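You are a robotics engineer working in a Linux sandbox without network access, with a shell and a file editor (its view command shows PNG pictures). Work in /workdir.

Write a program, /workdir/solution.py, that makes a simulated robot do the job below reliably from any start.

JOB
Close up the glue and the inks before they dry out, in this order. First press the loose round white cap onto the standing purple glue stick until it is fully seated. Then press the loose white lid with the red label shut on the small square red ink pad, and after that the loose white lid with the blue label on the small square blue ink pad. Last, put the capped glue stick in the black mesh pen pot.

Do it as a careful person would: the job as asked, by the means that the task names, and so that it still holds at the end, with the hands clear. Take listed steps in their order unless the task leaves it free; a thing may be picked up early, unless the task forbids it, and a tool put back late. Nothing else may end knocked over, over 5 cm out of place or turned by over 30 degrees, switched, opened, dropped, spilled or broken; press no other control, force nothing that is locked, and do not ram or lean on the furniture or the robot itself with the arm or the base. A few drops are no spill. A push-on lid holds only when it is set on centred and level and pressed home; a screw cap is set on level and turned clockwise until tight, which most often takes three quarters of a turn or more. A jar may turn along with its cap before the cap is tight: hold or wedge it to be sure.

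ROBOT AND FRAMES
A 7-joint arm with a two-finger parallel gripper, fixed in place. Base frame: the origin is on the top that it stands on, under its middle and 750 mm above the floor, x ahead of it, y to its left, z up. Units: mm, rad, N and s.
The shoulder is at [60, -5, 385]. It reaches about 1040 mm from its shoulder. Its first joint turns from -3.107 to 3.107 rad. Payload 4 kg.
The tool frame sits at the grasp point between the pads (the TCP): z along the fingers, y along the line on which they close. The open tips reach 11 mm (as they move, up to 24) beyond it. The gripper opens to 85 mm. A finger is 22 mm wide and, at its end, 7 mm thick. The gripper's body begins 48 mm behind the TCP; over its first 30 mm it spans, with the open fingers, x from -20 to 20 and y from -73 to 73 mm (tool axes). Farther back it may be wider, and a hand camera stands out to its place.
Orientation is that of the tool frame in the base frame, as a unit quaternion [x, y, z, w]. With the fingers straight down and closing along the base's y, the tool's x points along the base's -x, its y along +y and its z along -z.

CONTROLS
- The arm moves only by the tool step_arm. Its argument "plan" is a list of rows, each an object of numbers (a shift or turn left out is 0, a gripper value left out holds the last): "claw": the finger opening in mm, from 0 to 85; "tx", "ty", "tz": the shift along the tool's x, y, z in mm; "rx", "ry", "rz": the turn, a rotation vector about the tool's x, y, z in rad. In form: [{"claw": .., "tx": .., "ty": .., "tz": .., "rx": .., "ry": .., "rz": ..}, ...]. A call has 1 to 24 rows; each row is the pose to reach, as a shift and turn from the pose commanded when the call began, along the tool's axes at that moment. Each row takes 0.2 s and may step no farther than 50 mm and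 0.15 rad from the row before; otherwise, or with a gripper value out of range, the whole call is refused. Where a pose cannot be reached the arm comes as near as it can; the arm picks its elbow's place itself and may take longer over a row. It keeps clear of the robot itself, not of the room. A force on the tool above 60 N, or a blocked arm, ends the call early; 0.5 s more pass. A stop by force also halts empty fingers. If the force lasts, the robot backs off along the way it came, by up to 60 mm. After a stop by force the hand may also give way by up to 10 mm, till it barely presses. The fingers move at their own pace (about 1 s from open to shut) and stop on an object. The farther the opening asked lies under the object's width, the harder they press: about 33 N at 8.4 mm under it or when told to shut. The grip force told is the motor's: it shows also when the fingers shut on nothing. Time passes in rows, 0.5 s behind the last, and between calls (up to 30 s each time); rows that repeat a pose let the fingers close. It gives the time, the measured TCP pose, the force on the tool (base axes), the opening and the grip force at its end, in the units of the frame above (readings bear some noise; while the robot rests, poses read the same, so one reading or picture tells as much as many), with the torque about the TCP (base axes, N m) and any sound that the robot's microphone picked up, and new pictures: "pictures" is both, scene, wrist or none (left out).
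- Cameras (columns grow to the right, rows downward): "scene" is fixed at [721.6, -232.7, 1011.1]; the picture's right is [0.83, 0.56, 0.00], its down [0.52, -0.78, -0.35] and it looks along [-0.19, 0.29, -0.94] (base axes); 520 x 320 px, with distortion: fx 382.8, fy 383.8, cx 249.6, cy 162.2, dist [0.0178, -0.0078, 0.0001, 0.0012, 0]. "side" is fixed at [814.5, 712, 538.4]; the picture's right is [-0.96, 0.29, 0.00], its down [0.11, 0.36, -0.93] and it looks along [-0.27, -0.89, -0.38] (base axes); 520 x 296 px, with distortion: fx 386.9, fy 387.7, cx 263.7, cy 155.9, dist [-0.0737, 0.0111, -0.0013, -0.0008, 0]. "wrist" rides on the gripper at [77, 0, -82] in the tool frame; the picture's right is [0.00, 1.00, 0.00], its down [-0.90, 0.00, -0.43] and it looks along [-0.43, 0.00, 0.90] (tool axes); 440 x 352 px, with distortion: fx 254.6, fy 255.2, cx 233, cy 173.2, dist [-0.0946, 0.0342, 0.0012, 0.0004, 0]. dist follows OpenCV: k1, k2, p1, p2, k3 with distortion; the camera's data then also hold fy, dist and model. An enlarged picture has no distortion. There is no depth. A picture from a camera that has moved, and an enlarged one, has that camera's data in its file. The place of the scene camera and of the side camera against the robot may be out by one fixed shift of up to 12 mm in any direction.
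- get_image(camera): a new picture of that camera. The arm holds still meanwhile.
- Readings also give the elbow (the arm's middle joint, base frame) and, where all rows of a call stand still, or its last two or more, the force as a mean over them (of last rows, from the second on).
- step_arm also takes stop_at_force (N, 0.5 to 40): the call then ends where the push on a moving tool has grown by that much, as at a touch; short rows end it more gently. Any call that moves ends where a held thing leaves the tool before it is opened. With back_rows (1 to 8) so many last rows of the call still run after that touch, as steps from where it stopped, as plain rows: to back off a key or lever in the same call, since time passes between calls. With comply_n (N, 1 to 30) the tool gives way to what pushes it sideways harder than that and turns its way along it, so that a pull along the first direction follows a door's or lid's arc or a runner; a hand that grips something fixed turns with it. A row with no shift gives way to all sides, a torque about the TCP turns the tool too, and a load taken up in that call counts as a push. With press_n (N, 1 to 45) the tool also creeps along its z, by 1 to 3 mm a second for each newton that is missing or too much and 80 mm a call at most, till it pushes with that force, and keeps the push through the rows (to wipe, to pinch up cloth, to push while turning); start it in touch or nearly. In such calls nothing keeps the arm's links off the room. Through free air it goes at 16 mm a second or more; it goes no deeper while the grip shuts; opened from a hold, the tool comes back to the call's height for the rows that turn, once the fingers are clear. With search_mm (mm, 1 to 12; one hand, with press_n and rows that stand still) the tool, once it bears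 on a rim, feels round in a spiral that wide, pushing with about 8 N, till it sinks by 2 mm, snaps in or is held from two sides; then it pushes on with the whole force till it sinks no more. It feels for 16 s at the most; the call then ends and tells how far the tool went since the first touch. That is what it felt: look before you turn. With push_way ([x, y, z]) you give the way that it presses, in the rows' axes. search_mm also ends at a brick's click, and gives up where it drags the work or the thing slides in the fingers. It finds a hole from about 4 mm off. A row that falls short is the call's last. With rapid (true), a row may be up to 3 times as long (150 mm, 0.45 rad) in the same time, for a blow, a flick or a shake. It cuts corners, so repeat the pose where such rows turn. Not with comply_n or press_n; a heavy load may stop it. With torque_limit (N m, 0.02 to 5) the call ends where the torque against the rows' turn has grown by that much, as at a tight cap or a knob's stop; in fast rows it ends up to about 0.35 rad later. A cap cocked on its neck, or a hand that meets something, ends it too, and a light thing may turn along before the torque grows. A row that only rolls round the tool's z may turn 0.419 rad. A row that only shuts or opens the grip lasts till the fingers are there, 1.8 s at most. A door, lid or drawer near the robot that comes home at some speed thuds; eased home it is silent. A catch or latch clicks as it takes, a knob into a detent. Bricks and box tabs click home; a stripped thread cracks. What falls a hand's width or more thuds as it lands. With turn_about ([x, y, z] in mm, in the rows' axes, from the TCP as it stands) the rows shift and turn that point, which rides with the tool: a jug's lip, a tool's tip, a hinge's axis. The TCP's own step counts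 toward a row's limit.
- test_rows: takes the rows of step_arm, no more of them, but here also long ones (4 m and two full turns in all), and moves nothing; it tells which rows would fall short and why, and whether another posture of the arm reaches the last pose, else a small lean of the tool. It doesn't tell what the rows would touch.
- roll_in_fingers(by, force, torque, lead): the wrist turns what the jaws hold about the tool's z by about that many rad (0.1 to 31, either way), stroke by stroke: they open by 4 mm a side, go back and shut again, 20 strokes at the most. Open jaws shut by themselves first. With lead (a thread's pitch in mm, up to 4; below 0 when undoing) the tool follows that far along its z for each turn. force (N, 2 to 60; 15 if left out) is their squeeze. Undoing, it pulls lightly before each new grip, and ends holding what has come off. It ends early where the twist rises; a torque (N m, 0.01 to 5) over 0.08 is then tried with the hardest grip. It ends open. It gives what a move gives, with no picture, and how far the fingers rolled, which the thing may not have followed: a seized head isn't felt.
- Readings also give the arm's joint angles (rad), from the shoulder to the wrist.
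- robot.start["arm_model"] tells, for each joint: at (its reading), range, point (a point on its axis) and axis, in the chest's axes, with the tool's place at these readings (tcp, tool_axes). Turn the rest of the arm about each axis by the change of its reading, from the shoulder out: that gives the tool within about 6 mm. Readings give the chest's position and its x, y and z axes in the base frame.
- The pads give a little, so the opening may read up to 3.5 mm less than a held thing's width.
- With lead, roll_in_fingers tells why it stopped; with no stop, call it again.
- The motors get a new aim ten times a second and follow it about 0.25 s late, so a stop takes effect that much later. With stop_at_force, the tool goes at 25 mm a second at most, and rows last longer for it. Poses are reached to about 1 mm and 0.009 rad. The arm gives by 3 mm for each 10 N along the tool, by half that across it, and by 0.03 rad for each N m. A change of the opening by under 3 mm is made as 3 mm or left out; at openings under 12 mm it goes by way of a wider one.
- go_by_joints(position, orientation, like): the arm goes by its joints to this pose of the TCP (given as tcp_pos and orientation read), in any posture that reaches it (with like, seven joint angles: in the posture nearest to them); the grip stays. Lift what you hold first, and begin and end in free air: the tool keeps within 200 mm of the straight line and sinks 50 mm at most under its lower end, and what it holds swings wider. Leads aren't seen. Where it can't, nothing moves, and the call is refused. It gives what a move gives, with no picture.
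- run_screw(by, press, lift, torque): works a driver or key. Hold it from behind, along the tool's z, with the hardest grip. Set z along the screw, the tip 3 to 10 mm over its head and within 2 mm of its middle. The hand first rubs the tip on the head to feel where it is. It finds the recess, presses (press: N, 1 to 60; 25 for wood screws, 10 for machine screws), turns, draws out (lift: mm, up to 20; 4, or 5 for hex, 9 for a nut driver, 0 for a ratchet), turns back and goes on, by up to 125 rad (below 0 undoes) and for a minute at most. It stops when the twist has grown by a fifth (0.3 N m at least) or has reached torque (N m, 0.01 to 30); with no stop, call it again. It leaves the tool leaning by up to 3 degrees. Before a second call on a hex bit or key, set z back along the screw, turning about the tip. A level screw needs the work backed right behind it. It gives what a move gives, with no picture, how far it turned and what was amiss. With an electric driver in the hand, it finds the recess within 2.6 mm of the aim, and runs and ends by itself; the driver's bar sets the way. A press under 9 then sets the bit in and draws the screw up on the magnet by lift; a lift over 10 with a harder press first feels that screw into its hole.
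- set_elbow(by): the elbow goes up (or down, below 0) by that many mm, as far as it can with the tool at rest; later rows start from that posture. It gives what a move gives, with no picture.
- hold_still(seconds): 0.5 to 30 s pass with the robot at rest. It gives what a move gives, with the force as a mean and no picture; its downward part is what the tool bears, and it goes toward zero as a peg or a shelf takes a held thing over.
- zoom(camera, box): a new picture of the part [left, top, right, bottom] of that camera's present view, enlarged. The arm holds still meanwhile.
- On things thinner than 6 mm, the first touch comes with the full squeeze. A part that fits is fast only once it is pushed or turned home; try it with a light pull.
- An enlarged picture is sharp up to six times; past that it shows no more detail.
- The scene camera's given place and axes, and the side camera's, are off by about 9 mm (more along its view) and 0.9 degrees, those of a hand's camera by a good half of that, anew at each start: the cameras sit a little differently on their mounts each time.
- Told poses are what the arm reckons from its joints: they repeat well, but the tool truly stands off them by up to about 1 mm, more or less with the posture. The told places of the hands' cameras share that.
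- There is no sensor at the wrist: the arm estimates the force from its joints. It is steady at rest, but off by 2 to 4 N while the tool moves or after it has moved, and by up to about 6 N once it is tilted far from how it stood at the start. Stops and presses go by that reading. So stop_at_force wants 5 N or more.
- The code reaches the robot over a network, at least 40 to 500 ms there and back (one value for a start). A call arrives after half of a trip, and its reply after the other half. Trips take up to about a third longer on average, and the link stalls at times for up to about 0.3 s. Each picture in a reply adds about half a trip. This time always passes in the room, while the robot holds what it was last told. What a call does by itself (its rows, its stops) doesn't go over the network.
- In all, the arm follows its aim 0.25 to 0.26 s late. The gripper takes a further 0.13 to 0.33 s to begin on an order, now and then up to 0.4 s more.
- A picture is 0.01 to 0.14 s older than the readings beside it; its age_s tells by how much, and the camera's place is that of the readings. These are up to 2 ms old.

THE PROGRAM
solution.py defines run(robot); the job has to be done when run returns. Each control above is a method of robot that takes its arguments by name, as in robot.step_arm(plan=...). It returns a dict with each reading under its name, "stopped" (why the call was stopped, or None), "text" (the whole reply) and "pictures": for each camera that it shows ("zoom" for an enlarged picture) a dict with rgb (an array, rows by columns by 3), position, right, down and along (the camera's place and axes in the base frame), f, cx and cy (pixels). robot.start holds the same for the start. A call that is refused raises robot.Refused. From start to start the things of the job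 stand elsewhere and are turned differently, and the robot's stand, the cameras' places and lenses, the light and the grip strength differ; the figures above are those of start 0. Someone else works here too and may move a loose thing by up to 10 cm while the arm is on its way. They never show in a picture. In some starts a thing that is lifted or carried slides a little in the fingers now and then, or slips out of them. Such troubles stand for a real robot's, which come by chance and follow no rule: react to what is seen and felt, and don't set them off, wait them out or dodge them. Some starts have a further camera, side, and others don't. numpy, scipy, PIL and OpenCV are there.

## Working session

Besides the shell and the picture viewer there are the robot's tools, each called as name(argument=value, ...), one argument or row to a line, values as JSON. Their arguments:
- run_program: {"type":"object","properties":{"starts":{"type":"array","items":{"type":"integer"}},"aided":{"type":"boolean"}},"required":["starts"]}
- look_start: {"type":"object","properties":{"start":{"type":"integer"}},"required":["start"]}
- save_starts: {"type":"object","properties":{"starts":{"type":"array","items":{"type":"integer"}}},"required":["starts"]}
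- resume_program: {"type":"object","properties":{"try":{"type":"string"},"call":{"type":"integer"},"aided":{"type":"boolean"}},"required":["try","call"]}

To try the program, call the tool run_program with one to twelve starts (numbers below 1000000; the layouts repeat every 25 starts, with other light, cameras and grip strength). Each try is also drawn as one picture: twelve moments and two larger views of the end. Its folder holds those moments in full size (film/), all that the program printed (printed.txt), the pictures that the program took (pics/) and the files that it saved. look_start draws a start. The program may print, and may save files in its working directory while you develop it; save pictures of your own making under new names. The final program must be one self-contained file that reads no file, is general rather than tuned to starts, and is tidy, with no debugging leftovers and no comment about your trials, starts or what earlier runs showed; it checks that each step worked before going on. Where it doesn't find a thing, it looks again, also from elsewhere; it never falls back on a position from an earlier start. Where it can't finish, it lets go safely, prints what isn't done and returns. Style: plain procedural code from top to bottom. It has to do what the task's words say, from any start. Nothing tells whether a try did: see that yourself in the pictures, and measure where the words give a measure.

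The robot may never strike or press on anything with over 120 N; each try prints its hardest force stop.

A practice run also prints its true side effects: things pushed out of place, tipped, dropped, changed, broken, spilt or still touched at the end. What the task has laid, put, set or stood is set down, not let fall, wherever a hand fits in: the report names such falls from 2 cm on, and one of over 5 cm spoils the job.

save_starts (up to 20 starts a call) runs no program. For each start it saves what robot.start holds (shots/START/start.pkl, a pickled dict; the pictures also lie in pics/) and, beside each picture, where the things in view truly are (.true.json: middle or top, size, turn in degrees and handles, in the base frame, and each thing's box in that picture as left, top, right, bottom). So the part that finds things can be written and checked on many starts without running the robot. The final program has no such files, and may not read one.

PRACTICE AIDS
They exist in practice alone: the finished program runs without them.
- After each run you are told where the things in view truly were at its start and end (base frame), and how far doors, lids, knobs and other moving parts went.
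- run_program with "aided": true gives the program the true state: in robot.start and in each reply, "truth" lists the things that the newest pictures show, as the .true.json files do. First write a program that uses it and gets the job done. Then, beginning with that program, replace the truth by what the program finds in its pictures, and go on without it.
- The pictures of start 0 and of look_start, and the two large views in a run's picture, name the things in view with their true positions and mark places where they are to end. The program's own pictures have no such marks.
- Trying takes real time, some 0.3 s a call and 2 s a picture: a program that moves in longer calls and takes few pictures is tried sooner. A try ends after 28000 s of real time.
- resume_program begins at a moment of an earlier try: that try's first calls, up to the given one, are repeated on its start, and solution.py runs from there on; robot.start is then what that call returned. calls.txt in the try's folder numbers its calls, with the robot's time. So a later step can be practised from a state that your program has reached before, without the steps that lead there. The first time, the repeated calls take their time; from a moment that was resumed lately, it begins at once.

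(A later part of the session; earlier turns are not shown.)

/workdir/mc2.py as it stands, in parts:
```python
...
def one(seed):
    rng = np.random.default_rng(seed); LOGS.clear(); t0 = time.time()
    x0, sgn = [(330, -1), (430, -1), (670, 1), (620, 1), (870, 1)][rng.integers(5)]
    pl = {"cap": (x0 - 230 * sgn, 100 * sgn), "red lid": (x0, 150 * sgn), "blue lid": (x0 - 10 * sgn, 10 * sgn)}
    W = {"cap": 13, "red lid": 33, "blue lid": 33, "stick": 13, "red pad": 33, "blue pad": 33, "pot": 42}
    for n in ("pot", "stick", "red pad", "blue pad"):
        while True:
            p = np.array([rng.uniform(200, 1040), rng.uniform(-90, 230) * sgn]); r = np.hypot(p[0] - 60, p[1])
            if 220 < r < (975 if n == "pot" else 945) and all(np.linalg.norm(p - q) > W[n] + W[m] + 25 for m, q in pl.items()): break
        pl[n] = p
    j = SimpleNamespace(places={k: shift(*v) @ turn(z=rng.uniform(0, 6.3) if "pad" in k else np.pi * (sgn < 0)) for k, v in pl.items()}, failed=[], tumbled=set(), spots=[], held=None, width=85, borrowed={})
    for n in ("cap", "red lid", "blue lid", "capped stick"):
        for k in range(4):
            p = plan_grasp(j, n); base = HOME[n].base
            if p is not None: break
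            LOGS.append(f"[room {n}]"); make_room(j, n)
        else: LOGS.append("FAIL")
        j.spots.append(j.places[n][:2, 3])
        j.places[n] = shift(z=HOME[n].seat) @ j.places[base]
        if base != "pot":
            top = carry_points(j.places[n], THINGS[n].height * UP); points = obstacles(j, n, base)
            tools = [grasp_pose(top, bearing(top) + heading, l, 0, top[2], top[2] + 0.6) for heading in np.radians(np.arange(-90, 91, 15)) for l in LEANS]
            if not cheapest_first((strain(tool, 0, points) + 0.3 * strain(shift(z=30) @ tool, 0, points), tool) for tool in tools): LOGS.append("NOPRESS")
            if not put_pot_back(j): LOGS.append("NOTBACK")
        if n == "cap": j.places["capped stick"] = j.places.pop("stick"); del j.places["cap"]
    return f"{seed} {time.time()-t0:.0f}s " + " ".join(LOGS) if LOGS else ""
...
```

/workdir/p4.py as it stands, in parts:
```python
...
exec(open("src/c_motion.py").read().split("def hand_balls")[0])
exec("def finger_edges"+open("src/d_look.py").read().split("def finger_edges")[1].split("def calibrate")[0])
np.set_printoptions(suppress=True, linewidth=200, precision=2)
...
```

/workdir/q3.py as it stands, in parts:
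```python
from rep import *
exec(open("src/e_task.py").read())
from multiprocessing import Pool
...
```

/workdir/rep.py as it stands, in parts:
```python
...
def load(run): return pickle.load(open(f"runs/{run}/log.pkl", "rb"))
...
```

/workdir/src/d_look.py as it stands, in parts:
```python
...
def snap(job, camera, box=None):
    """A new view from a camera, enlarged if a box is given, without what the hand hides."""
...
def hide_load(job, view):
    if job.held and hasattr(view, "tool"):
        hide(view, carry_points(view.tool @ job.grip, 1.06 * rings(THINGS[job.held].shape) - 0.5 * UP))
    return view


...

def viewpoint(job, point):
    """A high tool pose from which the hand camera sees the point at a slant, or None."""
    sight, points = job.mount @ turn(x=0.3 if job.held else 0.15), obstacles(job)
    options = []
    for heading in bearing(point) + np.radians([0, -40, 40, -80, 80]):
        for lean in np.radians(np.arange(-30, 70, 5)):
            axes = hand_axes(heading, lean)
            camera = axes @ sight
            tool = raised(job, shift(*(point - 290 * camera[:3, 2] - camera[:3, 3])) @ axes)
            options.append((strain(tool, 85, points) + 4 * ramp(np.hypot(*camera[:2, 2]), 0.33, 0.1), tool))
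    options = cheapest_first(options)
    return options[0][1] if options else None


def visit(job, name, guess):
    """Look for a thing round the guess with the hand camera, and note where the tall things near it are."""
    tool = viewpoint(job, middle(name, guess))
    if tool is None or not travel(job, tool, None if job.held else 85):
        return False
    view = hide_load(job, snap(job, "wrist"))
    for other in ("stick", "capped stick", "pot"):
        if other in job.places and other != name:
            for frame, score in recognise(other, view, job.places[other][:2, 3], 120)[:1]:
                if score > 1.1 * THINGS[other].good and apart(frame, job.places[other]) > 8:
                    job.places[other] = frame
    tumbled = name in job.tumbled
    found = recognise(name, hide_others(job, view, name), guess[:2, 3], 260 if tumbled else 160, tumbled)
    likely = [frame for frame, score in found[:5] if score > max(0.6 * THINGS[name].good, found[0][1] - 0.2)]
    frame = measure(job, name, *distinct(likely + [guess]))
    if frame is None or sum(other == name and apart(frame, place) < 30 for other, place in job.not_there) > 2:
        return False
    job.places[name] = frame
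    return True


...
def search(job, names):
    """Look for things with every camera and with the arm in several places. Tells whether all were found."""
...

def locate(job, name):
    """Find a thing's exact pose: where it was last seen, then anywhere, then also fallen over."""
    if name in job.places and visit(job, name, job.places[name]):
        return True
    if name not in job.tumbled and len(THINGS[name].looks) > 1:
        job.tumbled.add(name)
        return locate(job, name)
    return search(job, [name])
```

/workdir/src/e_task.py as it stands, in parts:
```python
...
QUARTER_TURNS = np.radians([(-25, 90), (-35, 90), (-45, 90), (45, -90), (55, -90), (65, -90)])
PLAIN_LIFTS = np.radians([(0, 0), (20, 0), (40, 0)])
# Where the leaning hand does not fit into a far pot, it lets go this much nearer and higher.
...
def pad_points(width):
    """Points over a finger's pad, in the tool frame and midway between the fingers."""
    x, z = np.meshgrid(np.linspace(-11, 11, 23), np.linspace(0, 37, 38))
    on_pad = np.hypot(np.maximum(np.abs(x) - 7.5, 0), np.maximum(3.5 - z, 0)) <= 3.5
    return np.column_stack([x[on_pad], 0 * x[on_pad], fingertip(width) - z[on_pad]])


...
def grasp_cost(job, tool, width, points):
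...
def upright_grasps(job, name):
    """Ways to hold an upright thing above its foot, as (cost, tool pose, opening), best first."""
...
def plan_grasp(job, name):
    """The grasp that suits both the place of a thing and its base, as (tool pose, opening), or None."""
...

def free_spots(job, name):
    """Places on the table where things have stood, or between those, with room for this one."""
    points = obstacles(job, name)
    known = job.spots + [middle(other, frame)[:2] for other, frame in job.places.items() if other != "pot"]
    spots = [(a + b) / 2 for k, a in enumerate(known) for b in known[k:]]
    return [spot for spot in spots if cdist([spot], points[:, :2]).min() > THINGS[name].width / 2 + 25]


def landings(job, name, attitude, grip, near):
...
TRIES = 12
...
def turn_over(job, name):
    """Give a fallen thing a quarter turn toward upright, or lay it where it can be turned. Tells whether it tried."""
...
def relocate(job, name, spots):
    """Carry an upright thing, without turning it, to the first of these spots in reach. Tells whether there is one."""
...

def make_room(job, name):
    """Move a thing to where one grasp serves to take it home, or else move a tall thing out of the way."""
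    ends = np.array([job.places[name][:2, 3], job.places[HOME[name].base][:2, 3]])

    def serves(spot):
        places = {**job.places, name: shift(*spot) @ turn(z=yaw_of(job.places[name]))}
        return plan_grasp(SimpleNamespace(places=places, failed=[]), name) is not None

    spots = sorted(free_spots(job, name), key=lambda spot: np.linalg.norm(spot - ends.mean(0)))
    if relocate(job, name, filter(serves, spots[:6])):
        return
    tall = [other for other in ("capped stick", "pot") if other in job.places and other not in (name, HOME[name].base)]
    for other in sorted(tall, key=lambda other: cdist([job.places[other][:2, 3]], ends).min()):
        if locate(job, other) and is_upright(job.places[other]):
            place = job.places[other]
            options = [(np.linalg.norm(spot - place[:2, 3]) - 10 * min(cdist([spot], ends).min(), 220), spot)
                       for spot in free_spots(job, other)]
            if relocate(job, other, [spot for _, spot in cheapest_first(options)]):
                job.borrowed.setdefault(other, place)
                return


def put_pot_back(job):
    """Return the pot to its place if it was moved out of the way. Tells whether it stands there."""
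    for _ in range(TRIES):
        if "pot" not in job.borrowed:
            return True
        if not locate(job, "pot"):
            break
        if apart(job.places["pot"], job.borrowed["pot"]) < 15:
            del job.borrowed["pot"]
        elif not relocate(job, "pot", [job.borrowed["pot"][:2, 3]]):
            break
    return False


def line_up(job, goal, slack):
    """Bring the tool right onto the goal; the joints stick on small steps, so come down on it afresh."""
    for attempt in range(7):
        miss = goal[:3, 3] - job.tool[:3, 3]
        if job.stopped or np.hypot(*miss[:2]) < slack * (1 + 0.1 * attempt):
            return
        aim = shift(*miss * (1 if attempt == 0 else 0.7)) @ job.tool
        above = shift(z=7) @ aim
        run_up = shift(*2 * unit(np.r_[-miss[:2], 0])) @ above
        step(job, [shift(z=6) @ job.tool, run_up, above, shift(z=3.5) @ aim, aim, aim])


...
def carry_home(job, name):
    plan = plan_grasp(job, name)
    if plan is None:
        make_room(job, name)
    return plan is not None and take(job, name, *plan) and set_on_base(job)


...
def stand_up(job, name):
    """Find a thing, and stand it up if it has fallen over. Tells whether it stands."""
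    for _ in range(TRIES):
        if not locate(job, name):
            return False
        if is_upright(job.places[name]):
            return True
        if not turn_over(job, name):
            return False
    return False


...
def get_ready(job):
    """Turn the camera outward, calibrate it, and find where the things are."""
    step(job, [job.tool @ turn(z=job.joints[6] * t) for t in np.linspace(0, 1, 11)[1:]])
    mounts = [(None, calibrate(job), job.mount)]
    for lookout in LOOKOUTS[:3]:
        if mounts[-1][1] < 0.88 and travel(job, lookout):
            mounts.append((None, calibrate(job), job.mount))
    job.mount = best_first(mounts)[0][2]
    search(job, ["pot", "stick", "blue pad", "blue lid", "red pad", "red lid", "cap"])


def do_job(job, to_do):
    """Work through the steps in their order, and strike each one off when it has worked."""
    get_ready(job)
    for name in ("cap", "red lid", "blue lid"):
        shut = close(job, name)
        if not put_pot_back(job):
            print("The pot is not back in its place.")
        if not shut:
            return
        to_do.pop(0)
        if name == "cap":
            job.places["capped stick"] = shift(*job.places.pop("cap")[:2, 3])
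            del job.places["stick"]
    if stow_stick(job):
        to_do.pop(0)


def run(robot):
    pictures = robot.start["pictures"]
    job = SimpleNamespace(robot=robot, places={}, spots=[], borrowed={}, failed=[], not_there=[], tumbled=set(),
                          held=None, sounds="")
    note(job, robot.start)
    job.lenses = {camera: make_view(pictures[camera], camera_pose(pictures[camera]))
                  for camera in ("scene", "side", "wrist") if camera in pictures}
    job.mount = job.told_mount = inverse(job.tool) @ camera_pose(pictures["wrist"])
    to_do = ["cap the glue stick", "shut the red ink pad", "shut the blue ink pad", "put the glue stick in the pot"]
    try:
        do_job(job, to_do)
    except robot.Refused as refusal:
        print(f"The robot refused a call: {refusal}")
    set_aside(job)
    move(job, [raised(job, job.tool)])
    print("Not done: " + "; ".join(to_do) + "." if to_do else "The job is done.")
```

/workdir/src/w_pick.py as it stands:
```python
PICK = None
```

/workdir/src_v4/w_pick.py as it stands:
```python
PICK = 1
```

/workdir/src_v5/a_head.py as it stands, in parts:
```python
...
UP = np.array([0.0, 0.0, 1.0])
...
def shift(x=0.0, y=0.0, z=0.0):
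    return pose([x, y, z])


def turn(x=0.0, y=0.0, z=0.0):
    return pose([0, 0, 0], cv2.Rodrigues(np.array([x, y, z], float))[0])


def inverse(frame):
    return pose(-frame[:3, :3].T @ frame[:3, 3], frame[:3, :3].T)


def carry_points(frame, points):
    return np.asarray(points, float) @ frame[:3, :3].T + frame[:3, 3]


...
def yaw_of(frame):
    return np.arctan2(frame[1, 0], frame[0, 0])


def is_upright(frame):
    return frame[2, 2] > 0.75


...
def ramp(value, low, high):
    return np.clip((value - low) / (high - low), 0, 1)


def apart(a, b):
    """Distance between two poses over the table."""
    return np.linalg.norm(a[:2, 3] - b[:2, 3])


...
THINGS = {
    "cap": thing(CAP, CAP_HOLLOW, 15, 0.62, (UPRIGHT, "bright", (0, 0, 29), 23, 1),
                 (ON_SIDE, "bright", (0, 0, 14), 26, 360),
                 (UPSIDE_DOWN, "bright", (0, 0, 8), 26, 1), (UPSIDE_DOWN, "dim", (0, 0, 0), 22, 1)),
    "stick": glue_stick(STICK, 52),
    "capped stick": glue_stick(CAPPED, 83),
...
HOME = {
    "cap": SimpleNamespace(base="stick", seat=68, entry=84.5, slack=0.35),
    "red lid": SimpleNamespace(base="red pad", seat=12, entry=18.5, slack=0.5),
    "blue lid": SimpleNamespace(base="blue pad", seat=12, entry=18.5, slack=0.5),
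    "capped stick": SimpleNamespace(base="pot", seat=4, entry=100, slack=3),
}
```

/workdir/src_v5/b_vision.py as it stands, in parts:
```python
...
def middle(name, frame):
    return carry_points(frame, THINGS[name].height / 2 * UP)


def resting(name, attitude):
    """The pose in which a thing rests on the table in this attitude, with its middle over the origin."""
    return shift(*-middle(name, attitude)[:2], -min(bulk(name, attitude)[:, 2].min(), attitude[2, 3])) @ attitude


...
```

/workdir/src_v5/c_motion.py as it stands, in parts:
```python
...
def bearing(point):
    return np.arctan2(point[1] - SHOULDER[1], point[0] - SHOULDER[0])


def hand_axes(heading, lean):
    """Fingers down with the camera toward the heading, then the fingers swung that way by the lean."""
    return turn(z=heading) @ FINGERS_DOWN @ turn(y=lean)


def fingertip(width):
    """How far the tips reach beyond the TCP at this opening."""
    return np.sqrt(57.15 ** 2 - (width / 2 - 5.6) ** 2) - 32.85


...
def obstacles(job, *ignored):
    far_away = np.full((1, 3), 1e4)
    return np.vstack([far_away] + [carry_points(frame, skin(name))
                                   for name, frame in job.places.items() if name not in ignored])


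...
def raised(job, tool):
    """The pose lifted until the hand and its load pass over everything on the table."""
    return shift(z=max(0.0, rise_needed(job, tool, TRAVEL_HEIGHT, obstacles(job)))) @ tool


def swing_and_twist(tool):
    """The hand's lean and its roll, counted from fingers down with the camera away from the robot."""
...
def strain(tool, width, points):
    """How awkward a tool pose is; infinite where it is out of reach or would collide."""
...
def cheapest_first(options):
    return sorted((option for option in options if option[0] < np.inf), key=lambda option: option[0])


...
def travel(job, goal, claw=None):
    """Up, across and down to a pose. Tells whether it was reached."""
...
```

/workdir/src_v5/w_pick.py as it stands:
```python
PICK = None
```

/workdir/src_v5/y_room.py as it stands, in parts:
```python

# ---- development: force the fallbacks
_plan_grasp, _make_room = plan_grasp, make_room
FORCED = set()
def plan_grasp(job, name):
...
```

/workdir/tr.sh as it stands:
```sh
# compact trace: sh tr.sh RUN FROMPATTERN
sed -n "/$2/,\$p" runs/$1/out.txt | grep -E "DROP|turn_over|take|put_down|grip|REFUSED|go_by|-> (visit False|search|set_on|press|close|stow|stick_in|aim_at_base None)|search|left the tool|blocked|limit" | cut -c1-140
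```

View /workdir/m.png

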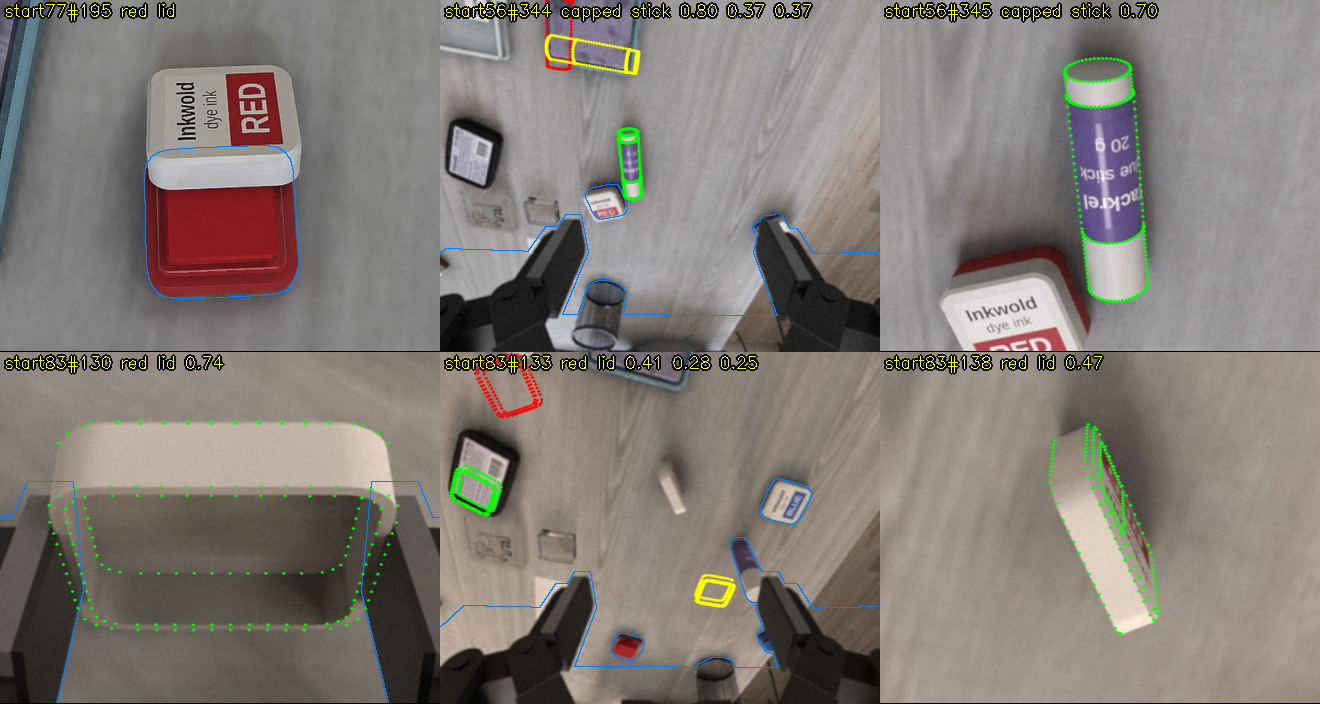

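```bash
cd /workdir && python3 - <<'EOF'
p="src/d_look.py"; s=open(p).read()
old=s[s.index("def viewpoint("):s.index("    view = hide_load(job, snap(job, \"wrist\"))")]
new='''def viewpoint(job, point, side):
    """A high tool pose from which the hand camera sees the point at a slant, or None. Side is -1, 0 or 1."""
    sight, points = job.mount @ turn(x=0.3 if job.held else 0.15), obstacles(job)
    sideways = side * turn(z=bearing(point))[:3, 1]
    options = []
    for heading in bearing(point) + np.radians([0, -40, 40, -80, 80]):
        for lean in np.radians(np.arange(-30, 70, 5)):
            axes = hand_axes(heading, lean)
            camera = axes @ sight
            tool = raised(job, shift(*(point - 290 * camera[:3, 2] - camera[:3, 3])) @ axes)
            slant = 4 * ramp(np.hypot(*camera[:2, 2]), 0.33, 0.1) + 10 * ramp(camera[:3, 2] @ sideways, 0.4, 0)
            options.append((strain(tool, 85, points) + slant, tool))
    options = cheapest_first(options)
    return options[0][1] if options else None


def visit(job, name, guess, side=0):
    """Look for a thing round the guess with the hand camera, and note where the tall things near it are."""
    tool = viewpoint(job, middle(name, guess), side)
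    if tool is None or not travel(job, tool, None if job.held else 85):
        return False
'''
s=s.replace(old,new)
old=s[s.index("def locate("):]
new='''def locate(job, name):
    """Find a thing's exact pose: where it was last seen, also fallen over and from either side, then anywhere."""
    if name in job.places and visit(job, name, job.places[name]):
        return True
    if name not in job.tumbled and len(THINGS[name].looks) > 1:
        job.tumbled.add(name)
        return locate(job, name)
    if name in job.places and any(visit(job, name, job.places[name], side) for side in (-1, 1)):
        return True
    return search(job, [name])


'''
print(repr(old[-40:]))
s=s.replace(old,new)
open(p,"w").write(s)

p="src/e_task.py"; s=open(p).read()
s=s.replace('''PLAIN_LIFTS = np.radians([(0, 0), (20, 0), (40, 0)])''','''PLAIN_LIFTS = np.radians([(0, 0), (20, 0), (40, 0), (50, 0)])''')
old=s[s.index("    options = []\n    for heading in headings:\n        for lean, swing in ways:"):s.index("def free_spots(")]
new='''    options = []
    for heading, (lean, swing) in product(headings, ways):
        axes = hand_axes(heading, lean)
        quarter = hand_axes(heading, lean + swing) @ inverse(axes)
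        landed = resting(name, quarter @ frame)
        if swing and landed[2, 2] < frame[2, 2] + 0.5:
            continue
        for hold in [kind.hold] if swing else np.arange(kind.hold, 0, -30):
            tool = shift(*carry_points(frame, hold * UP)) @ axes @ shift(z=8 - fingertip(kind.width))
            for rest, upward in ((frame, UP), (landed, quarter[2, :3])):
                lowest = carry_points(rest @ inverse(frame) @ tool, pad_points(kind.width))[:, 2].min()
                tool = shift(*max(0, 2.5 - lowest) * upward) @ tool
            options.append((grasp_cost(job, tool, kind.width, points), tool, landed))
    return cheapest_first(options)


'''
s=s.replace(old,new)
old=s[s.index("def make_room("):s.index("def put_pot_back(")]
new='''def clear_round(job, name, ends):
    """Move a tall thing, other than this one, away from these places. Tells whether it tried."""
    def distance(spot):
        return min(cdist([spot], ends).min(), 220)

    tall = [other for other in ("stick", "capped stick", "pot") if other in job.places and other != name]
    for other in sorted(tall, key=lambda other: distance(job.places[other][:2, 3])):
        if 5 < distance(job.places[other][:2, 3]) < 220 and locate(job, other) and is_upright(job.places[other]):
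            place = job.places[other]
            options = [(np.linalg.norm(spot - place[:2, 3]) - 10 * distance(spot), spot)
                       for spot in free_spots(job, other) if distance(spot) > distance(place[:2, 3])]
            if relocate(job, other, [spot for _, spot in cheapest_first(options)]):
                job.borrowed.setdefault(other, place)
                return True
    return False


def make_room(job, name):
    """Move a thing to where one grasp serves to take it home, or else move a tall thing out of the way."""
    frame, base = job.places[name], job.places[HOME[name].base]

    def serves(spot):
        places = {**job.places, name: shift(*spot) @ turn(z=yaw_of(frame))}
        return plan_grasp(SimpleNamespace(places=places, failed=[]), name) is not None

    ends = np.array([frame[:2, 3], base[:2, 3]])
    spots = sorted(free_spots(job, name), key=lambda spot: np.linalg.norm(spot - ends.mean(0)))
    if not (relocate(job, name, filter(serves, spots[:6])) or (frame[2, 2] < 0.99 and turn_over(job, name))):
        clear_round(job, name, ends if upright_grasps(job, name) else ends[:1])


'''
s=s.replace(old,new)
s=s.replace('''        if not turn_over(job, name):
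            return False
''','''        if not (turn_over(job, name) or clear_round(job, name, [middle(name, job.places[name])[:2]])):
            return False
''')
open(p,"w").write(s)
EOF
tail -c 200 src/d_look.py | cat -A | tail -5; head -c 100 src/e_task.py
cat > q4.py <<'EOF'
from rep import *
exec(open("src/e_task.py").read())
import time
def take(job, name, tool, width):
    job.grip = inverse(tool) @ job.places[name]; job.held = name
    print("  take",name,job.places[name][:3,3].round(),np.degrees(swing_and_twist(tool)[0]).round(),tool[:3,3].round()); del job.places[name]; return True
def put_down(job, frame): job.places[job.held] = frame; print("  ->",frame[:3,3].round(),frame[2,2].round(2)); job.held = None
def locate(job, name): return True
def J(places,spots): return SimpleNamespace(places=places,failed=[],tumbled=set(),spots=[np.array(s,float) for s in spots],held=None,width=85,borrowed={})
def res(run,k): 
    r=load(run)[k]["result"]; return r[0] if not isinstance(r,list) else r[0][0]
print(77); j=J({"red lid":res("035_start77",186),"red pad":shift(977,95)@turn(z=np.radians(9)),"blue pad":shift(793,-97),"blue lid":shift(860,10),"pot":shift(280,45),"capped stick":shift(372,45)},[(640,100),(870,150)])
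t=time.time(); print(plan_grasp(j,"red lid")); make_room(j,"red lid"); print(time.time()-t)
print(56); j=J({"capped stick":res("035_start56",345),"red pad":shift(510,188)@turn(z=np.radians(115)),"red lid":shift(510,188,12)@turn(z=np.radians(115)),"blue pad":shift(503,-85),"pot":shift(269,178)},[(390,100),(620,150),(610,10),(473,93)])
t=time.time(); print(stand_up(j,"capped stick"),time.time()-t)
for d in (28,36,45):
  print(87,d); j=J({"cap":shift(864+d*.9,-33+d*.44),"stick":shift(864,-33),"red pad":shift(429,-191),"blue pad":shift(427,70),"red lid":shift(330,-150),"blue lid":shift(340,-10),"pot":shift(675,-13)},[(560,-100)])
  for k in range(3):
    if plan_grasp(j,"cap") is not None: print("plan ok"); break
    make_room(j,"cap")
EOF
python3 q4.py
```

```text
' name)\n    return search(job, [name])\n\n\n'
    if name in job.places and any(visit(job, name, job.places[name], side) for side in (-1, 1)):$
        return True$
    return search(job, [name])$
$
$
# ---------------------------------------------------------------- planning grasps

LEANS = np.radia77
None
  take red lid [1005.   99.   10.] [ 3. 50. -0.] [998.  98.  24.]
  -> [868. 150.  11.] 0.91
0.5816497802734375
56
  take capped stick [628. 166.  13.] [ 0. -0.  0.] [606. 161.  29.]
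  -> [656. 182.  12.] 0.0
  take capped stick [656. 182.  12.] [21. 40. -0.] [586. 120.  25.]
  -> [473.  93.   0.] 1.0
True 4.581831216812134
87 28
  take stick [864. -33.   0.] [13. 22. -0.] [862. -34.  69.]
  -> [ 659. -106.    0.] 1.0
plan ok
87 36
  take stick [864. -33.   0.] [13. 22. -0.] [862. -34.  69.]
  -> [ 663. -104.    0.] 1.0
plan ok
87 45
  take stick [864. -33.   0.] [13. 22. -0.] [862. -34.  69.]
  -> [ 667. -102.    0.] 1.0
plan ok
```

```bash
cd /workdir && python3 - <<'EOF'
p="src/e_task.py"; s=open(p).read()
s=s.replace('''    spots = [(a + b) / 2 for k, a in enumerate(known) for b in known[k:]]
''','''    spots = [(a + b) / 2 for k, a in enumerate(known) for b in known[k:]]
    if job.pot_belongs is not None:
        spots = [spot for spot in spots if np.linalg.norm(spot - job.pot_belongs[:2, 3]) > 120]
''')
s=s.replace('''                job.borrowed.setdefault(other, place)
''','''                if other == "pot" and job.pot_belongs is None:
                    job.pot_belongs = place
''')
old=s[s.index("def put_pot_back("):s.index("def line_up(")]
new='''def put_pot_back(job):
    """Return the pot to its place if it was moved out of the way."""
    for _ in range(TRIES):
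        if job.pot_belongs is None:
            return
        if not locate(job, "pot"):
            break
        if apart(job.places["pot"], job.pot_belongs) < 15:
            job.pot_belongs = None
        elif not relocate(job, "pot", [job.pot_belongs[:2, 3]]):
            break
    print("The pot is not back in its place.")


'''
s=s.replace(old,new)
s=s.replace('''        if not put_pot_back(job):
            print("The pot is not back in its place.")
''','''        put_pot_back(job)
''')
s=s.replace('''            return False
        carry_home(job, "capped stick")
''','''            return False
        put_pot_back(job)
        carry_home(job, "capped stick")
''')
s=s.replace('''places={}, spots=[], borrowed={}, failed=[], not_there=[], tumbled=set(),
                          held=None, sounds="")''','''places={}, spots=[], failed=[], not_there=[], tumbled=set(),
                          pot_belongs=None, held=None, sounds="")''')
open(p,"w").write(s)
EOF
grep -n "borrowed" src/*.py; sed -i 's/borrowed={}/pot_belongs=None/' q4.py mc2.py; sed -i 's/if not put_pot_back(j): LOGS.append("NOTBACK")/put_pot_back(j)/' mc2.py; python3 q4.py | tail -22; (time timeout 500 python3 mc2.py "range(60)") 2>&1 | cut -c1-220 | tail -30
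```

```text
src/x_exp.py:5:    job = SimpleNamespace(robot=robot, places={}, spots=[], borrowed={}, failed=[], tumbled=set(), held=None, sounds="")
src/y_room.py:15:        if relocate(job, "pot", spots): job.borrowed["pot"] = place
None
  take red lid [1005.   99.   10.] [ 3. 50. -0.] [998.  98.  24.]
  -> [868. 150.  11.] 0.91
0.5386099815368652
56
  take capped stick [628. 166.  13.] [ 0. -0.  0.] [606. 161.  29.]
  -> [656. 182.  12.] 0.0
  take capped stick [656. 182.  12.] [21. 40. -0.] [586. 120.  25.]
  -> [473.  93.   0.] 1.0
True 4.979989528656006
87 28
  take stick [864. -33.   0.] [13. 22. -0.] [862. -34.  69.]
  -> [ 659. -106.    0.] 1.0
plan ok
87 36
  take stick [864. -33.   0.] [13. 22. -0.] [862. -34.  69.]
  -> [ 663. -104.    0.] 1.0
plan ok
87 45
  take stick [864. -33.   0.] [13. 22. -0.] [862. -34.  69.]
  -> [ 667. -102.    0.] 1.0
plan ok
27 11s [room blue lid] take blue lid [340. -10.] l0 w50 -> [666. -25.]
30 10s [room red lid] take red lid [ 330. -150.] l0 w50 -> [629. -82.]
35 3s [room red lid] take red lid [ 330. -150.] l0 w50 -> [651. -90.]
43 6s [room blue lid] take pot [905.  98.] l25 w5 -> [484. 183.] take pot [484. 183.] l25 w5 -> [905.  98.]
59 8s [room blue lid] take capped stick [517. -30.] l0 w25 -> [362.   6.] [room blue lid] take pot [894. -53.] l25 w5 -> [797.  28.] take pot [797.  28.] l25 w5 -> [894. -53.]

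real	2m37.156s
user	5m7.946s
sys	0m0.065s
```

```bash
cd /workdir && sed -i 's/job.borrowed\["pot"\] = place/job.pot_belongs = place/' src/y_room.py && sh build.sh src/z_debug.py src/w_pick.py src/y_trouble.py
```

```text
(no output)
```

run_program(
  starts=[87,56,77,83,86],
  aided=true,
)

```text
start 87: the program ran to its end; ended at 374 s after 301 calls; force stops 0; side effects: none; picture: runs/036_start87/film.png
truly, at the start (base frame, mm): purple glue stick middle [864.0, -33.0, 44.0], turned -5.0 degrees; red ink pad middle [429.0, -191.0, 10.0], turned 83.0 degrees; blue ink pad middle [427.0, 70.0, 10.0], turned 50.0 degrees; pen pot middle [675.0, -13.0, 49.0], turned -93.0 degrees; purple glue stick cap middle [560.0, -100.0, 15.0], turned 180.0 degrees; blue ink pad lid middle [340.0, -10.0, 6.0], turned 180.0 degrees; red ink pad lid middle [330.0, -150.0, 6.0], turned 180.0 degrees; small acrylic block middle [480.0, -286.0, 12.0], turned -175.0 degrees; white card scrap middle [610.0, -283.0, 0.0], its own corners [[665.0, -242.0, 0.0], [557.0, -241.0, 0.0], [556.0, -325.0, 0.0], [664.0, -326.0, 0.0]], 100% lying open
truly, at the end (base frame, mm): purple glue stick middle [674.0, -13.0, 48.0], turned 97.0 degrees; red ink pad middle [430.0, -191.0, 10.0], turned 83.0 degrees; blue ink pad middle [427.0, 70.0, 10.0], turned 50.0 degrees; pen pot middle [675.0, -13.0, 49.0], turned -93.0 degrees; purple glue stick cap middle [674.0, -13.0, 87.0], turned -76.0 degrees; blue ink pad lid middle [427.0, 70.0, 18.0], turned -40.0 degrees; white card scrap middle [610.0, -283.0, 0.0], its own corners [[665.0, -242.0, 0.0], [557.0, -241.0, 0.0], [556.0, -325.0, 0.0], [664.0, -326.0, 0.0]], 100% lying open; red ink pad lid middle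 [430.0, -191.0, 18.0], turned 173.0 degrees; small acrylic block middle [480.0, -286.0, 12.0], turned -175.0 degrees
truly, parts that move: stamping platform lid turns from 0 (shut) to 180 (open) degrees: -0.3 at the start, -0.3 to -0.3 on the way, -0.3 at the end; stamp case lid turns from 0 (shut) to 178 (open) degrees: -0 at the start, -0 to -0 on the way, -0 at the end
The job is done.

start 56: the program ran to its end; ended at 556 s after 336 calls; force stops 0; side effects: none; picture: runs/036_start56/film.png
truly, at the start (base frame, mm): purple glue stick middle [473.0, 93.0, 44.0], turned 167.0 degrees; red ink pad middle [508.0, 188.0, 10.0], turned 115.0 degrees; blue ink pad middle [501.0, -85.0, 10.0], turned -135.0 degrees; pen pot middle [269.0, 178.0, 49.0], turned -87.0 degrees; small acrylic block middle [470.0, 286.0, 12.0], turned 5.0 degrees; dog stamp middle [451.0, 372.0, 19.0], turned 0.0 degrees; large acrylic block middle [453.0, 373.0, 9.0], turned -180.0 degrees; black ink pad middle [553.0, 380.0, 11.0], turned -19.0 degrees; purple glue stick cap middle [390.0, 100.0, 15.0], turned 0.0 degrees; red ink pad lid middle [620.0, 150.0, 6.0], turned 0.0 degrees; black ink pad lid middle [553.0, 380.0, 6.0], turned -19.0 degrees; white card scrap middle [339.0, 283.0, 0.0], its own corners [[285.0, 241.0, 0.0], [393.0, 241.0, 0.0], [394.0, 325.0, 0.0], [286.0, 325.0, 0.0]], 100% lying open
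truly, at the end (base frame, mm): purple glue stick middle [268.0, 177.0, 48.0], turned -160.0 degrees; red ink pad middle [508.0, 188.0, 10.0], turned 115.0 degrees; blue ink pad middle [501.0, -85.0, 10.0], turned -135.0 degrees; pen pot middle [269.0, 178.0, 49.0], turned -87.0 degrees; purple glue stick cap middle [268.0, 177.0, 87.0], turned 3.0 degrees; white card scrap middle [339.0, 283.0, 0.0], its own corners [[285.0, 241.0, 0.0], [393.0, 241.0, 0.0], [394.0, 325.0, 0.0], [286.0, 325.0, 0.0]], 100% lying open; small acrylic block middle [470.0, 286.0, 12.0], turned 5.0 degrees; red ink pad lid middle [508.0, 188.0, 18.0], turned 115.0 degrees; dog stamp middle [451.0, 372.0, 19.0], turned 0.0 degrees; large acrylic block middle [453.0, 373.0, 9.0], turned -180.0 degrees; brown ink pad lid middle [288.0, 522.0, 18.0], turned 33.0 degrees; black ink pad middle [553.0, 380.0, 11.0], turned -19.0 degrees; brown ink pad middle [288.0, 522.0, 10.0], turned 33.0 degrees; black ink pad lid middle [553.0, 380.0, 6.0], turned -19.0 degrees; blue ink pad lid middle [501.0, -85.0, 18.0], turned -135.0 degrees; gold ink pad lid middle [378.0, 556.0, 18.0], turned -21.0 degrees
truly, parts that move: stamp case lid turns from 0 (shut) to 178 (open) degrees: -0 at the start, -0 to -0 on the way, -0 at the end; heart punch lever turns from 0 (shut) to 15 (open) degrees: -0 at the start, -0 to -0 on the way, -0 at the end; gift box roof turns from 0 (shut) to 200 (open) degrees: -0 at the start, -0 to -0 on the way, -0 at the end; mister pump head slides from 0 (shut) to 5 (open) mm: -0 at the start, -0 to -0 on the way, -0 at the end; stamping platform lid turns from 0 (shut) to 180 (open) degrees: -0.3 at the start, -0.3 to -0.3 on the way, -0.3 at the end
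The job is done.

start 77: the program ran to its end; ended at 1253 s after 1104 calls; force stops 0; side effects: blue pad/cap on the floor; picture: runs/036_start77/film.png
truly, at the start (base frame, mm): purple glue stick middle [372.0, 45.0, 44.0], turned -101.0 degrees; red ink pad middle [977.0, 95.0, 10.0], turned -171.0 degrees; blue ink pad middle [793.0, -97.0, 10.0], turned 120.0 degrees; pen pot middle [280.0, 45.0, 49.0], turned -40.0 degrees
truly, at the end (base frame, mm): purple glue stick middle [372.0, 45.0, 44.0], turned -101.0 degrees; red ink pad middle [842.0, 143.0, 10.0], turned -170.0 degrees; blue ink pad middle [793.0, -97.0, 10.0], turned 120.0 degrees; pen pot middle [299.0, 106.0, 49.0], turned -41.0 degrees; red card offcut middle [160.0, 515.0, 0.0], its own corners [[125.0, 482.0, 0.0], [208.0, 519.0, 0.0], [195.0, 548.0, 0.0], [112.0, 511.0, 0.0]], 100% lying open; gift box roof middle [240.0, 651.0, 69.0], turned to -0.0 degrees (shut 0.0, open 200.0); kraft card offcut middle [240.0, 425.0, 0.0], its own corners [[200.0, 431.0, 0.0], [255.0, 388.0, 0.0], [280.0, 419.0, 0.0], [225.0, 462.0, 0.0]], 100% lying open; misprinted gift tag middle [35.0, 485.0, 1.0], turned -14.0 degrees; wooden thanks stamp middle [-30.0, 500.0, 17.0], turned 8.0 degrees; woof word stamp middle [165.0, 265.0, 10.0], turned 180.0 degrees; dog biscuit middle [86.0, 648.0, 12.0], turned 3.0 degrees; stamping platform lid middle [160.0, 245.0, 14.0], turned to -0.3 degrees (shut 0.0, open 180.0); dog house gift box middle [240.0, 673.0, 44.0], turned 0.0 degrees; stamping platform middle [160.0, 249.0, 9.0], turned 0.0 degrees; dog biscuit middle [90.0, 670.0, 12.0], turned -4.0 degrees; treat dish middle [90.0, 670.0, 16.0], turned 0.0 degrees
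truly, parts that move: stamping platform lid turns from 0 (shut) to 180 (open) degrees: -0.3 at the start, -0.3 to -0.3 on the way, -0.3 at the end; stamp case lid turns from 0 (shut) to 178 (open) degrees: -0 at the start, -0 to -0 on the way, -0 at the end; gift box roof turns from 0 (shut) to 200 (open) degrees: -0 at the start, -0 to -0 on the way, -0 at the end; heart punch lever turns from 0 (shut) to 15 (open) degrees: -0 at the start, -0 to -0 on the way, -0 at the end; mister pump head slides from 0 (shut) to 5 (open) mm: -0 at the start, -0 to -0 on the way, -0 at the end
Not done: shut the blue ink pad; put the glue stick in the pot.

start 83: the program ran to its end; ended at 546 s after 403 calls; force stops 0; side effects: none; picture: runs/036_start83/film.png
truly, at the start (base frame, mm): purple glue stick middle [581.0, 42.0, 44.0], turned 55.0 degrees; red ink pad middle [319.0, 157.0, 10.0], turned -99.0 degrees; blue ink pad middle [405.0, -102.0, 10.0], turned -134.0 degrees; pen pot middle [280.0, -31.0, 49.0], turned 88.0 degrees
truly, at the end (base frame, mm): purple glue stick middle [278.0, -31.0, 48.0], turned -133.0 degrees; red ink pad middle [319.0, 157.0, 10.0], turned -99.0 degrees; blue ink pad middle [404.0, -101.0, 10.0], turned -134.0 degrees; pen pot middle [280.0, -31.0, 49.0], turned 88.0 degrees; purple glue stick cap middle [278.0, -31.0, 87.0], turned -142.0 degrees; blue ink pad lid middle [404.0, -101.0, 18.0], turned -44.0 degrees; red ink pad lid middle [319.0, 157.0, 18.0], turned 81.0 degrees; white card scrap middle [389.0, 283.0, 0.0], its own corners [[335.0, 241.0, 0.0], [443.0, 241.0, 0.0], [444.0, 325.0, 0.0], [336.0, 325.0, 0.0]], 100% lying open
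truly, parts that move: stamp case lid turns from 0 (shut) to 178 (open) degrees: -0 at the start, -0 to -0 on the way, -0 at the end; stamping platform lid turns from 0 (shut) to 180 (open) degrees: -0.3 at the start, -0.3 to -0.3 on the way, -0.3 at the end
The cap has slipped out of the fingers.
The red lid has slipped out of the fingers.
The capped stick has slipped out of the fingers.
The capped stick has slipped out of the fingers.
The job is done.

start 86: the program ran to its end; ended at 435 s after 303 calls; force stops 0; side effects: none; picture: runs/036_start86/film.png
truly, at the start (base frame, mm): purple glue stick middle [377.0, 260.0, 44.0], turned -19.0 degrees; red ink pad middle [720.0, -45.0, 10.0], turned 149.0 degrees; blue ink pad middle [966.0, 34.0, 10.0], turned -80.0 degrees; pen pot middle [400.0, 117.0, 49.0], turned -43.0 degrees; kraft card offcut middle [240.0, 425.0, 0.0], its own corners [[200.0, 431.0, 0.0], [255.0, 388.0, 0.0], [280.0, 419.0, 0.0], [225.0, 462.0, 0.0]], 100% lying open; woof word stamp middle [165.0, 265.0, 10.0], turned 180.0 degrees; stamping platform lid middle [160.0, 245.0, 14.0], turned to -0.3 degrees (shut 0.0, open 180.0); stamping platform middle [160.0, 249.0, 9.0], turned 0.0 degrees
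truly, at the end (base frame, mm): purple glue stick middle [400.0, 118.0, 48.0], turned 134.0 degrees; red ink pad middle [720.0, -44.0, 10.0], turned 150.0 degrees; blue ink pad middle [967.0, 36.0, 10.0], turned -80.0 degrees; pen pot middle [400.0, 117.0, 49.0], turned -43.0 degrees; purple glue stick cap middle [400.0, 118.0, 87.0], turned 177.0 degrees; white card scrap middle [589.0, 283.0, 0.0], its own corners [[535.0, 241.0, 0.0], [643.0, 241.0, 0.0], [644.0, 325.0, 0.0], [536.0, 325.0, 0.0]], 100% lying open; stamping platform lid middle [160.0, 245.0, 14.0], turned to -0.3 degrees (shut 0.0, open 180.0); woof word stamp middle [165.0, 265.0, 10.0], turned 180.0 degrees; stamping platform middle [160.0, 249.0, 9.0], turned 0.0 degrees; red ink pad lid middle [720.0, -44.0, 18.0], turned -31.0 degrees; small acrylic block middle [720.0, 286.0, 12.0], turned 5.0 degrees; kraft card offcut middle [240.0, 425.0, 0.0], its own corners [[200.0, 431.0, 0.0], [255.0, 388.0, 0.0], [280.0, 419.0, 0.0], [225.0, 462.0, 0.0]], 100% lying open; dog stamp middle [701.0, 372.0, 19.0], turned 0.0 degrees; large acrylic block middle [703.0, 373.0, 9.0], turned -180.0 degrees
truly, parts that move: stamping platform lid turns from 0 (shut) to 180 (open) degrees: -0.3 at the start, -0.3 to -0.3 on the way, -0.3 at the end; stamp case lid turns from 0 (shut) to 178 (open) degrees: -0 at the start, -0 to -0 on the way, -0 at the end; mister pump head slides from 0 (shut) to 5 (open) mm: -0 at the start, -0 to -0 on the way, -0 at the end
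The capped stick has slipped out of the fingers.
The job is done.
```

```bash
cd /workdir && sh tr.sh 036_start77 "^close red" | grep -v "visit False" | head -70
```

```text
  take red lid [862.  151.5  22.3] up-0.71 yaw0 swing[-8. 44.] twist11 w50
   -> take True 50.0
      grip True [ 0.2  -0.03  0.06] [-0.   0.1 -0.1] 50.0
    DROP red lid [990.   99.   45.8] up-0.71 yaw9 swing[ 2. 45.] twist-3
   -> set_on_base False
  turn_over red lid
    take red lid [994.2 100.7  24. ] up-0.64 yaw13 swing[ 6. 50.] twist-7 w50
     -> take True 50.4
    put_down [866.7 150.6  10.5] up0.91 yaw13 swing[ 2. 50.] twist-3
      grip True [ 0.25 -0.16  0.18] [-0.4  0.2  0.5] 50.4
   -> turn_over True
  take red lid [868.9 151.3  33.2] up-0.91 yaw13 swing[ 1. 25.] twist-2 w50
   -> take True 50.0
      grip True [-0.08 -0.09  0.28] [-0.2  0.8  0.7] 50.0
   -> set_on_base True
   -> press_home True
 -> close True
  take blue lid [855.8  11.5  23.8] up-0.94 yaw0 swing[-0. 20.] twist1 w50
   -> take True 50.0
      grip True [ 0.04 -0.07  0.06] [-0.   0.1 -0.1] 50.0
    DROP blue lid [ 758.4 -115.9   54.8] up-0.94 yaw31 swing[13. 15.] twist-40
   -> set_on_base False
    go_by_joints [0.885, 1.164, 0.752, 1.761, 0.965, 0.33, -2.363] [658.2   1.  134.4] up-0.58 yaw-49 [658.    0.8 135. ] up-0.57 yaw-49
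     -> go_by_joints True
    go_by_joints [-0.752, 1.023, -0.009, 1.731, 1.569, -0.894, -0.478] [ 630.7 -195.7  135.6] up-0.57 yaw30 [ 630.  -195.9  135. ] up-0.57 y
     -> go_by_joints True
  search 
      go_by_joints [0.518, 0.902, 0.054, 1.593, -2.494, 0.066, 2.477] [695.  337.5 157.7] up-0.77 yaw28 [695.3 337.7 156.8] up-0.77 yaw28
       -> go_by_joints True
      go_by_joints [1.105, 0.848, 0.37, 1.826, -2.314, 0.304, 2.173] [486.1 501.5 156.4] up-0.77 yaw50 [485.9 501.1 156.7] up-0.77 yaw50
       -> go_by_joints True
    go_by_joints [-0.307, 0.588, -0.988, 2.532, -0.84, -0.672, 0.901] [433.9 165.7 227.1] up-0.79 yaw24 [ 380.5 -330.   320. ] up-0.83 yaw-4
     -> go_by_joints True
      go_by_joints [0.469, 0.904, -0.017, 1.583, -0.119, -0.042, 0.133] [698.2 335.6 158.8] up-0.77 yaw28 [695.3 337.9 156.8] up-0.77 yaw28
       -> go_by_joints True
      go_by_joints [-1.141, 1.002, 0.302, 0.951, -0.262, 1.307, 0.147] [ 251.9 -589.4  192.1] up-1.00 yaw-72 [ 254.1 -591.5  197.2] up-1.00 
       -> go_by_joints True
      go_by_joints [-0.997, 0.112, -0.668, 2.527, -0.6, -0.12, 0.621] [ 405.2 -129.   281.5] up-0.81 yaw-20 [486.3 500.7 156.9] up-0.77 yaw5
       -> go_by_joints True
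    go_by_joints [-0.557, 0.572, -1.136, 2.531, -0.988, -0.648, 1.045] [440.2 112.5 238.8] up-0.80 yaw17 [ 380.5 -330.   320. ] up-0.83 yaw-
     -> go_by_joints True
    go_by_joints [-0.775, 0.826, -1.267, 2.529, -1.014, -0.944, 1.127] [470.3  23.7 219.8] up-0.79 yaw4 [  92.5 -458.8  320. ] up-0.83 yaw-8
     -> go_by_joints True
      go_by_joints [-1.234, -0.016, -0.072, 2.55, -0.009, 0.0, 0.009] [ 199.8 -318.8  293. ] up-0.82 yaw-66 [695.3 337.9 156.8] up-0.77 yaw2
       -> go_by_joints True
    go_by_joints [-0.23, 0.452, -0.415, 2.527, -0.34, -0.494, 0.387] [474.6  43.9 217. ] up-0.79 yaw7 [  92.5 -458.8  320. ] up-0.83 yaw-86
     -> go_by_joints True
      go_by_joints [-2.026, 0.178, -1.171, 2.532, -1.089, -0.204, 1.112] [ 271.6 -294.   284. ] up-0.81 yaw-54 [922.4 314.9 145.9] up-0.71 y
       -> go_by_joints True
   -> search True
  turn_over blue lid
    take blue lid [787.5 364.2  21.5] up-0.57 yaw71 swing[39. 39.] twist-45 w50
     -> take False 64.1
   -> turn_over True
  turn_over blue lid
    take blue lid [785.2 375.5  21.5] up-0.57 yaw-18 swing[-39.  38.] twist46 w50
     -> take False 64.1
   -> turn_over True
    go_by_joints [0.304, 0.911, -0.257, 1.627, 2.082, 0.173, -1.953] [692.  316.2 156.3] up-0.77 yaw27 [692.2 315.9 156.4] up-0.77 yaw27
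     -> go_by_joints True
  turn_over blue lid
    take blue lid [794.5 364.5  24. ] up-0.82 yaw-109 swing[25. 25.] twist135 w50
     -> take False 64.1
   -> turn_over True
  turn_over blue lid
    take blue lid [797.9 359.8  21.5] up-0.57 yaw71 swing[39. 39.] twist-45 w50
     -> take False 64.1
   -> turn_over True
  turn_over blue lid
    take blue lid [794.2 372.   24. ] up-0.82 yaw161 swing[-25.  24.] twist-134 w50
```

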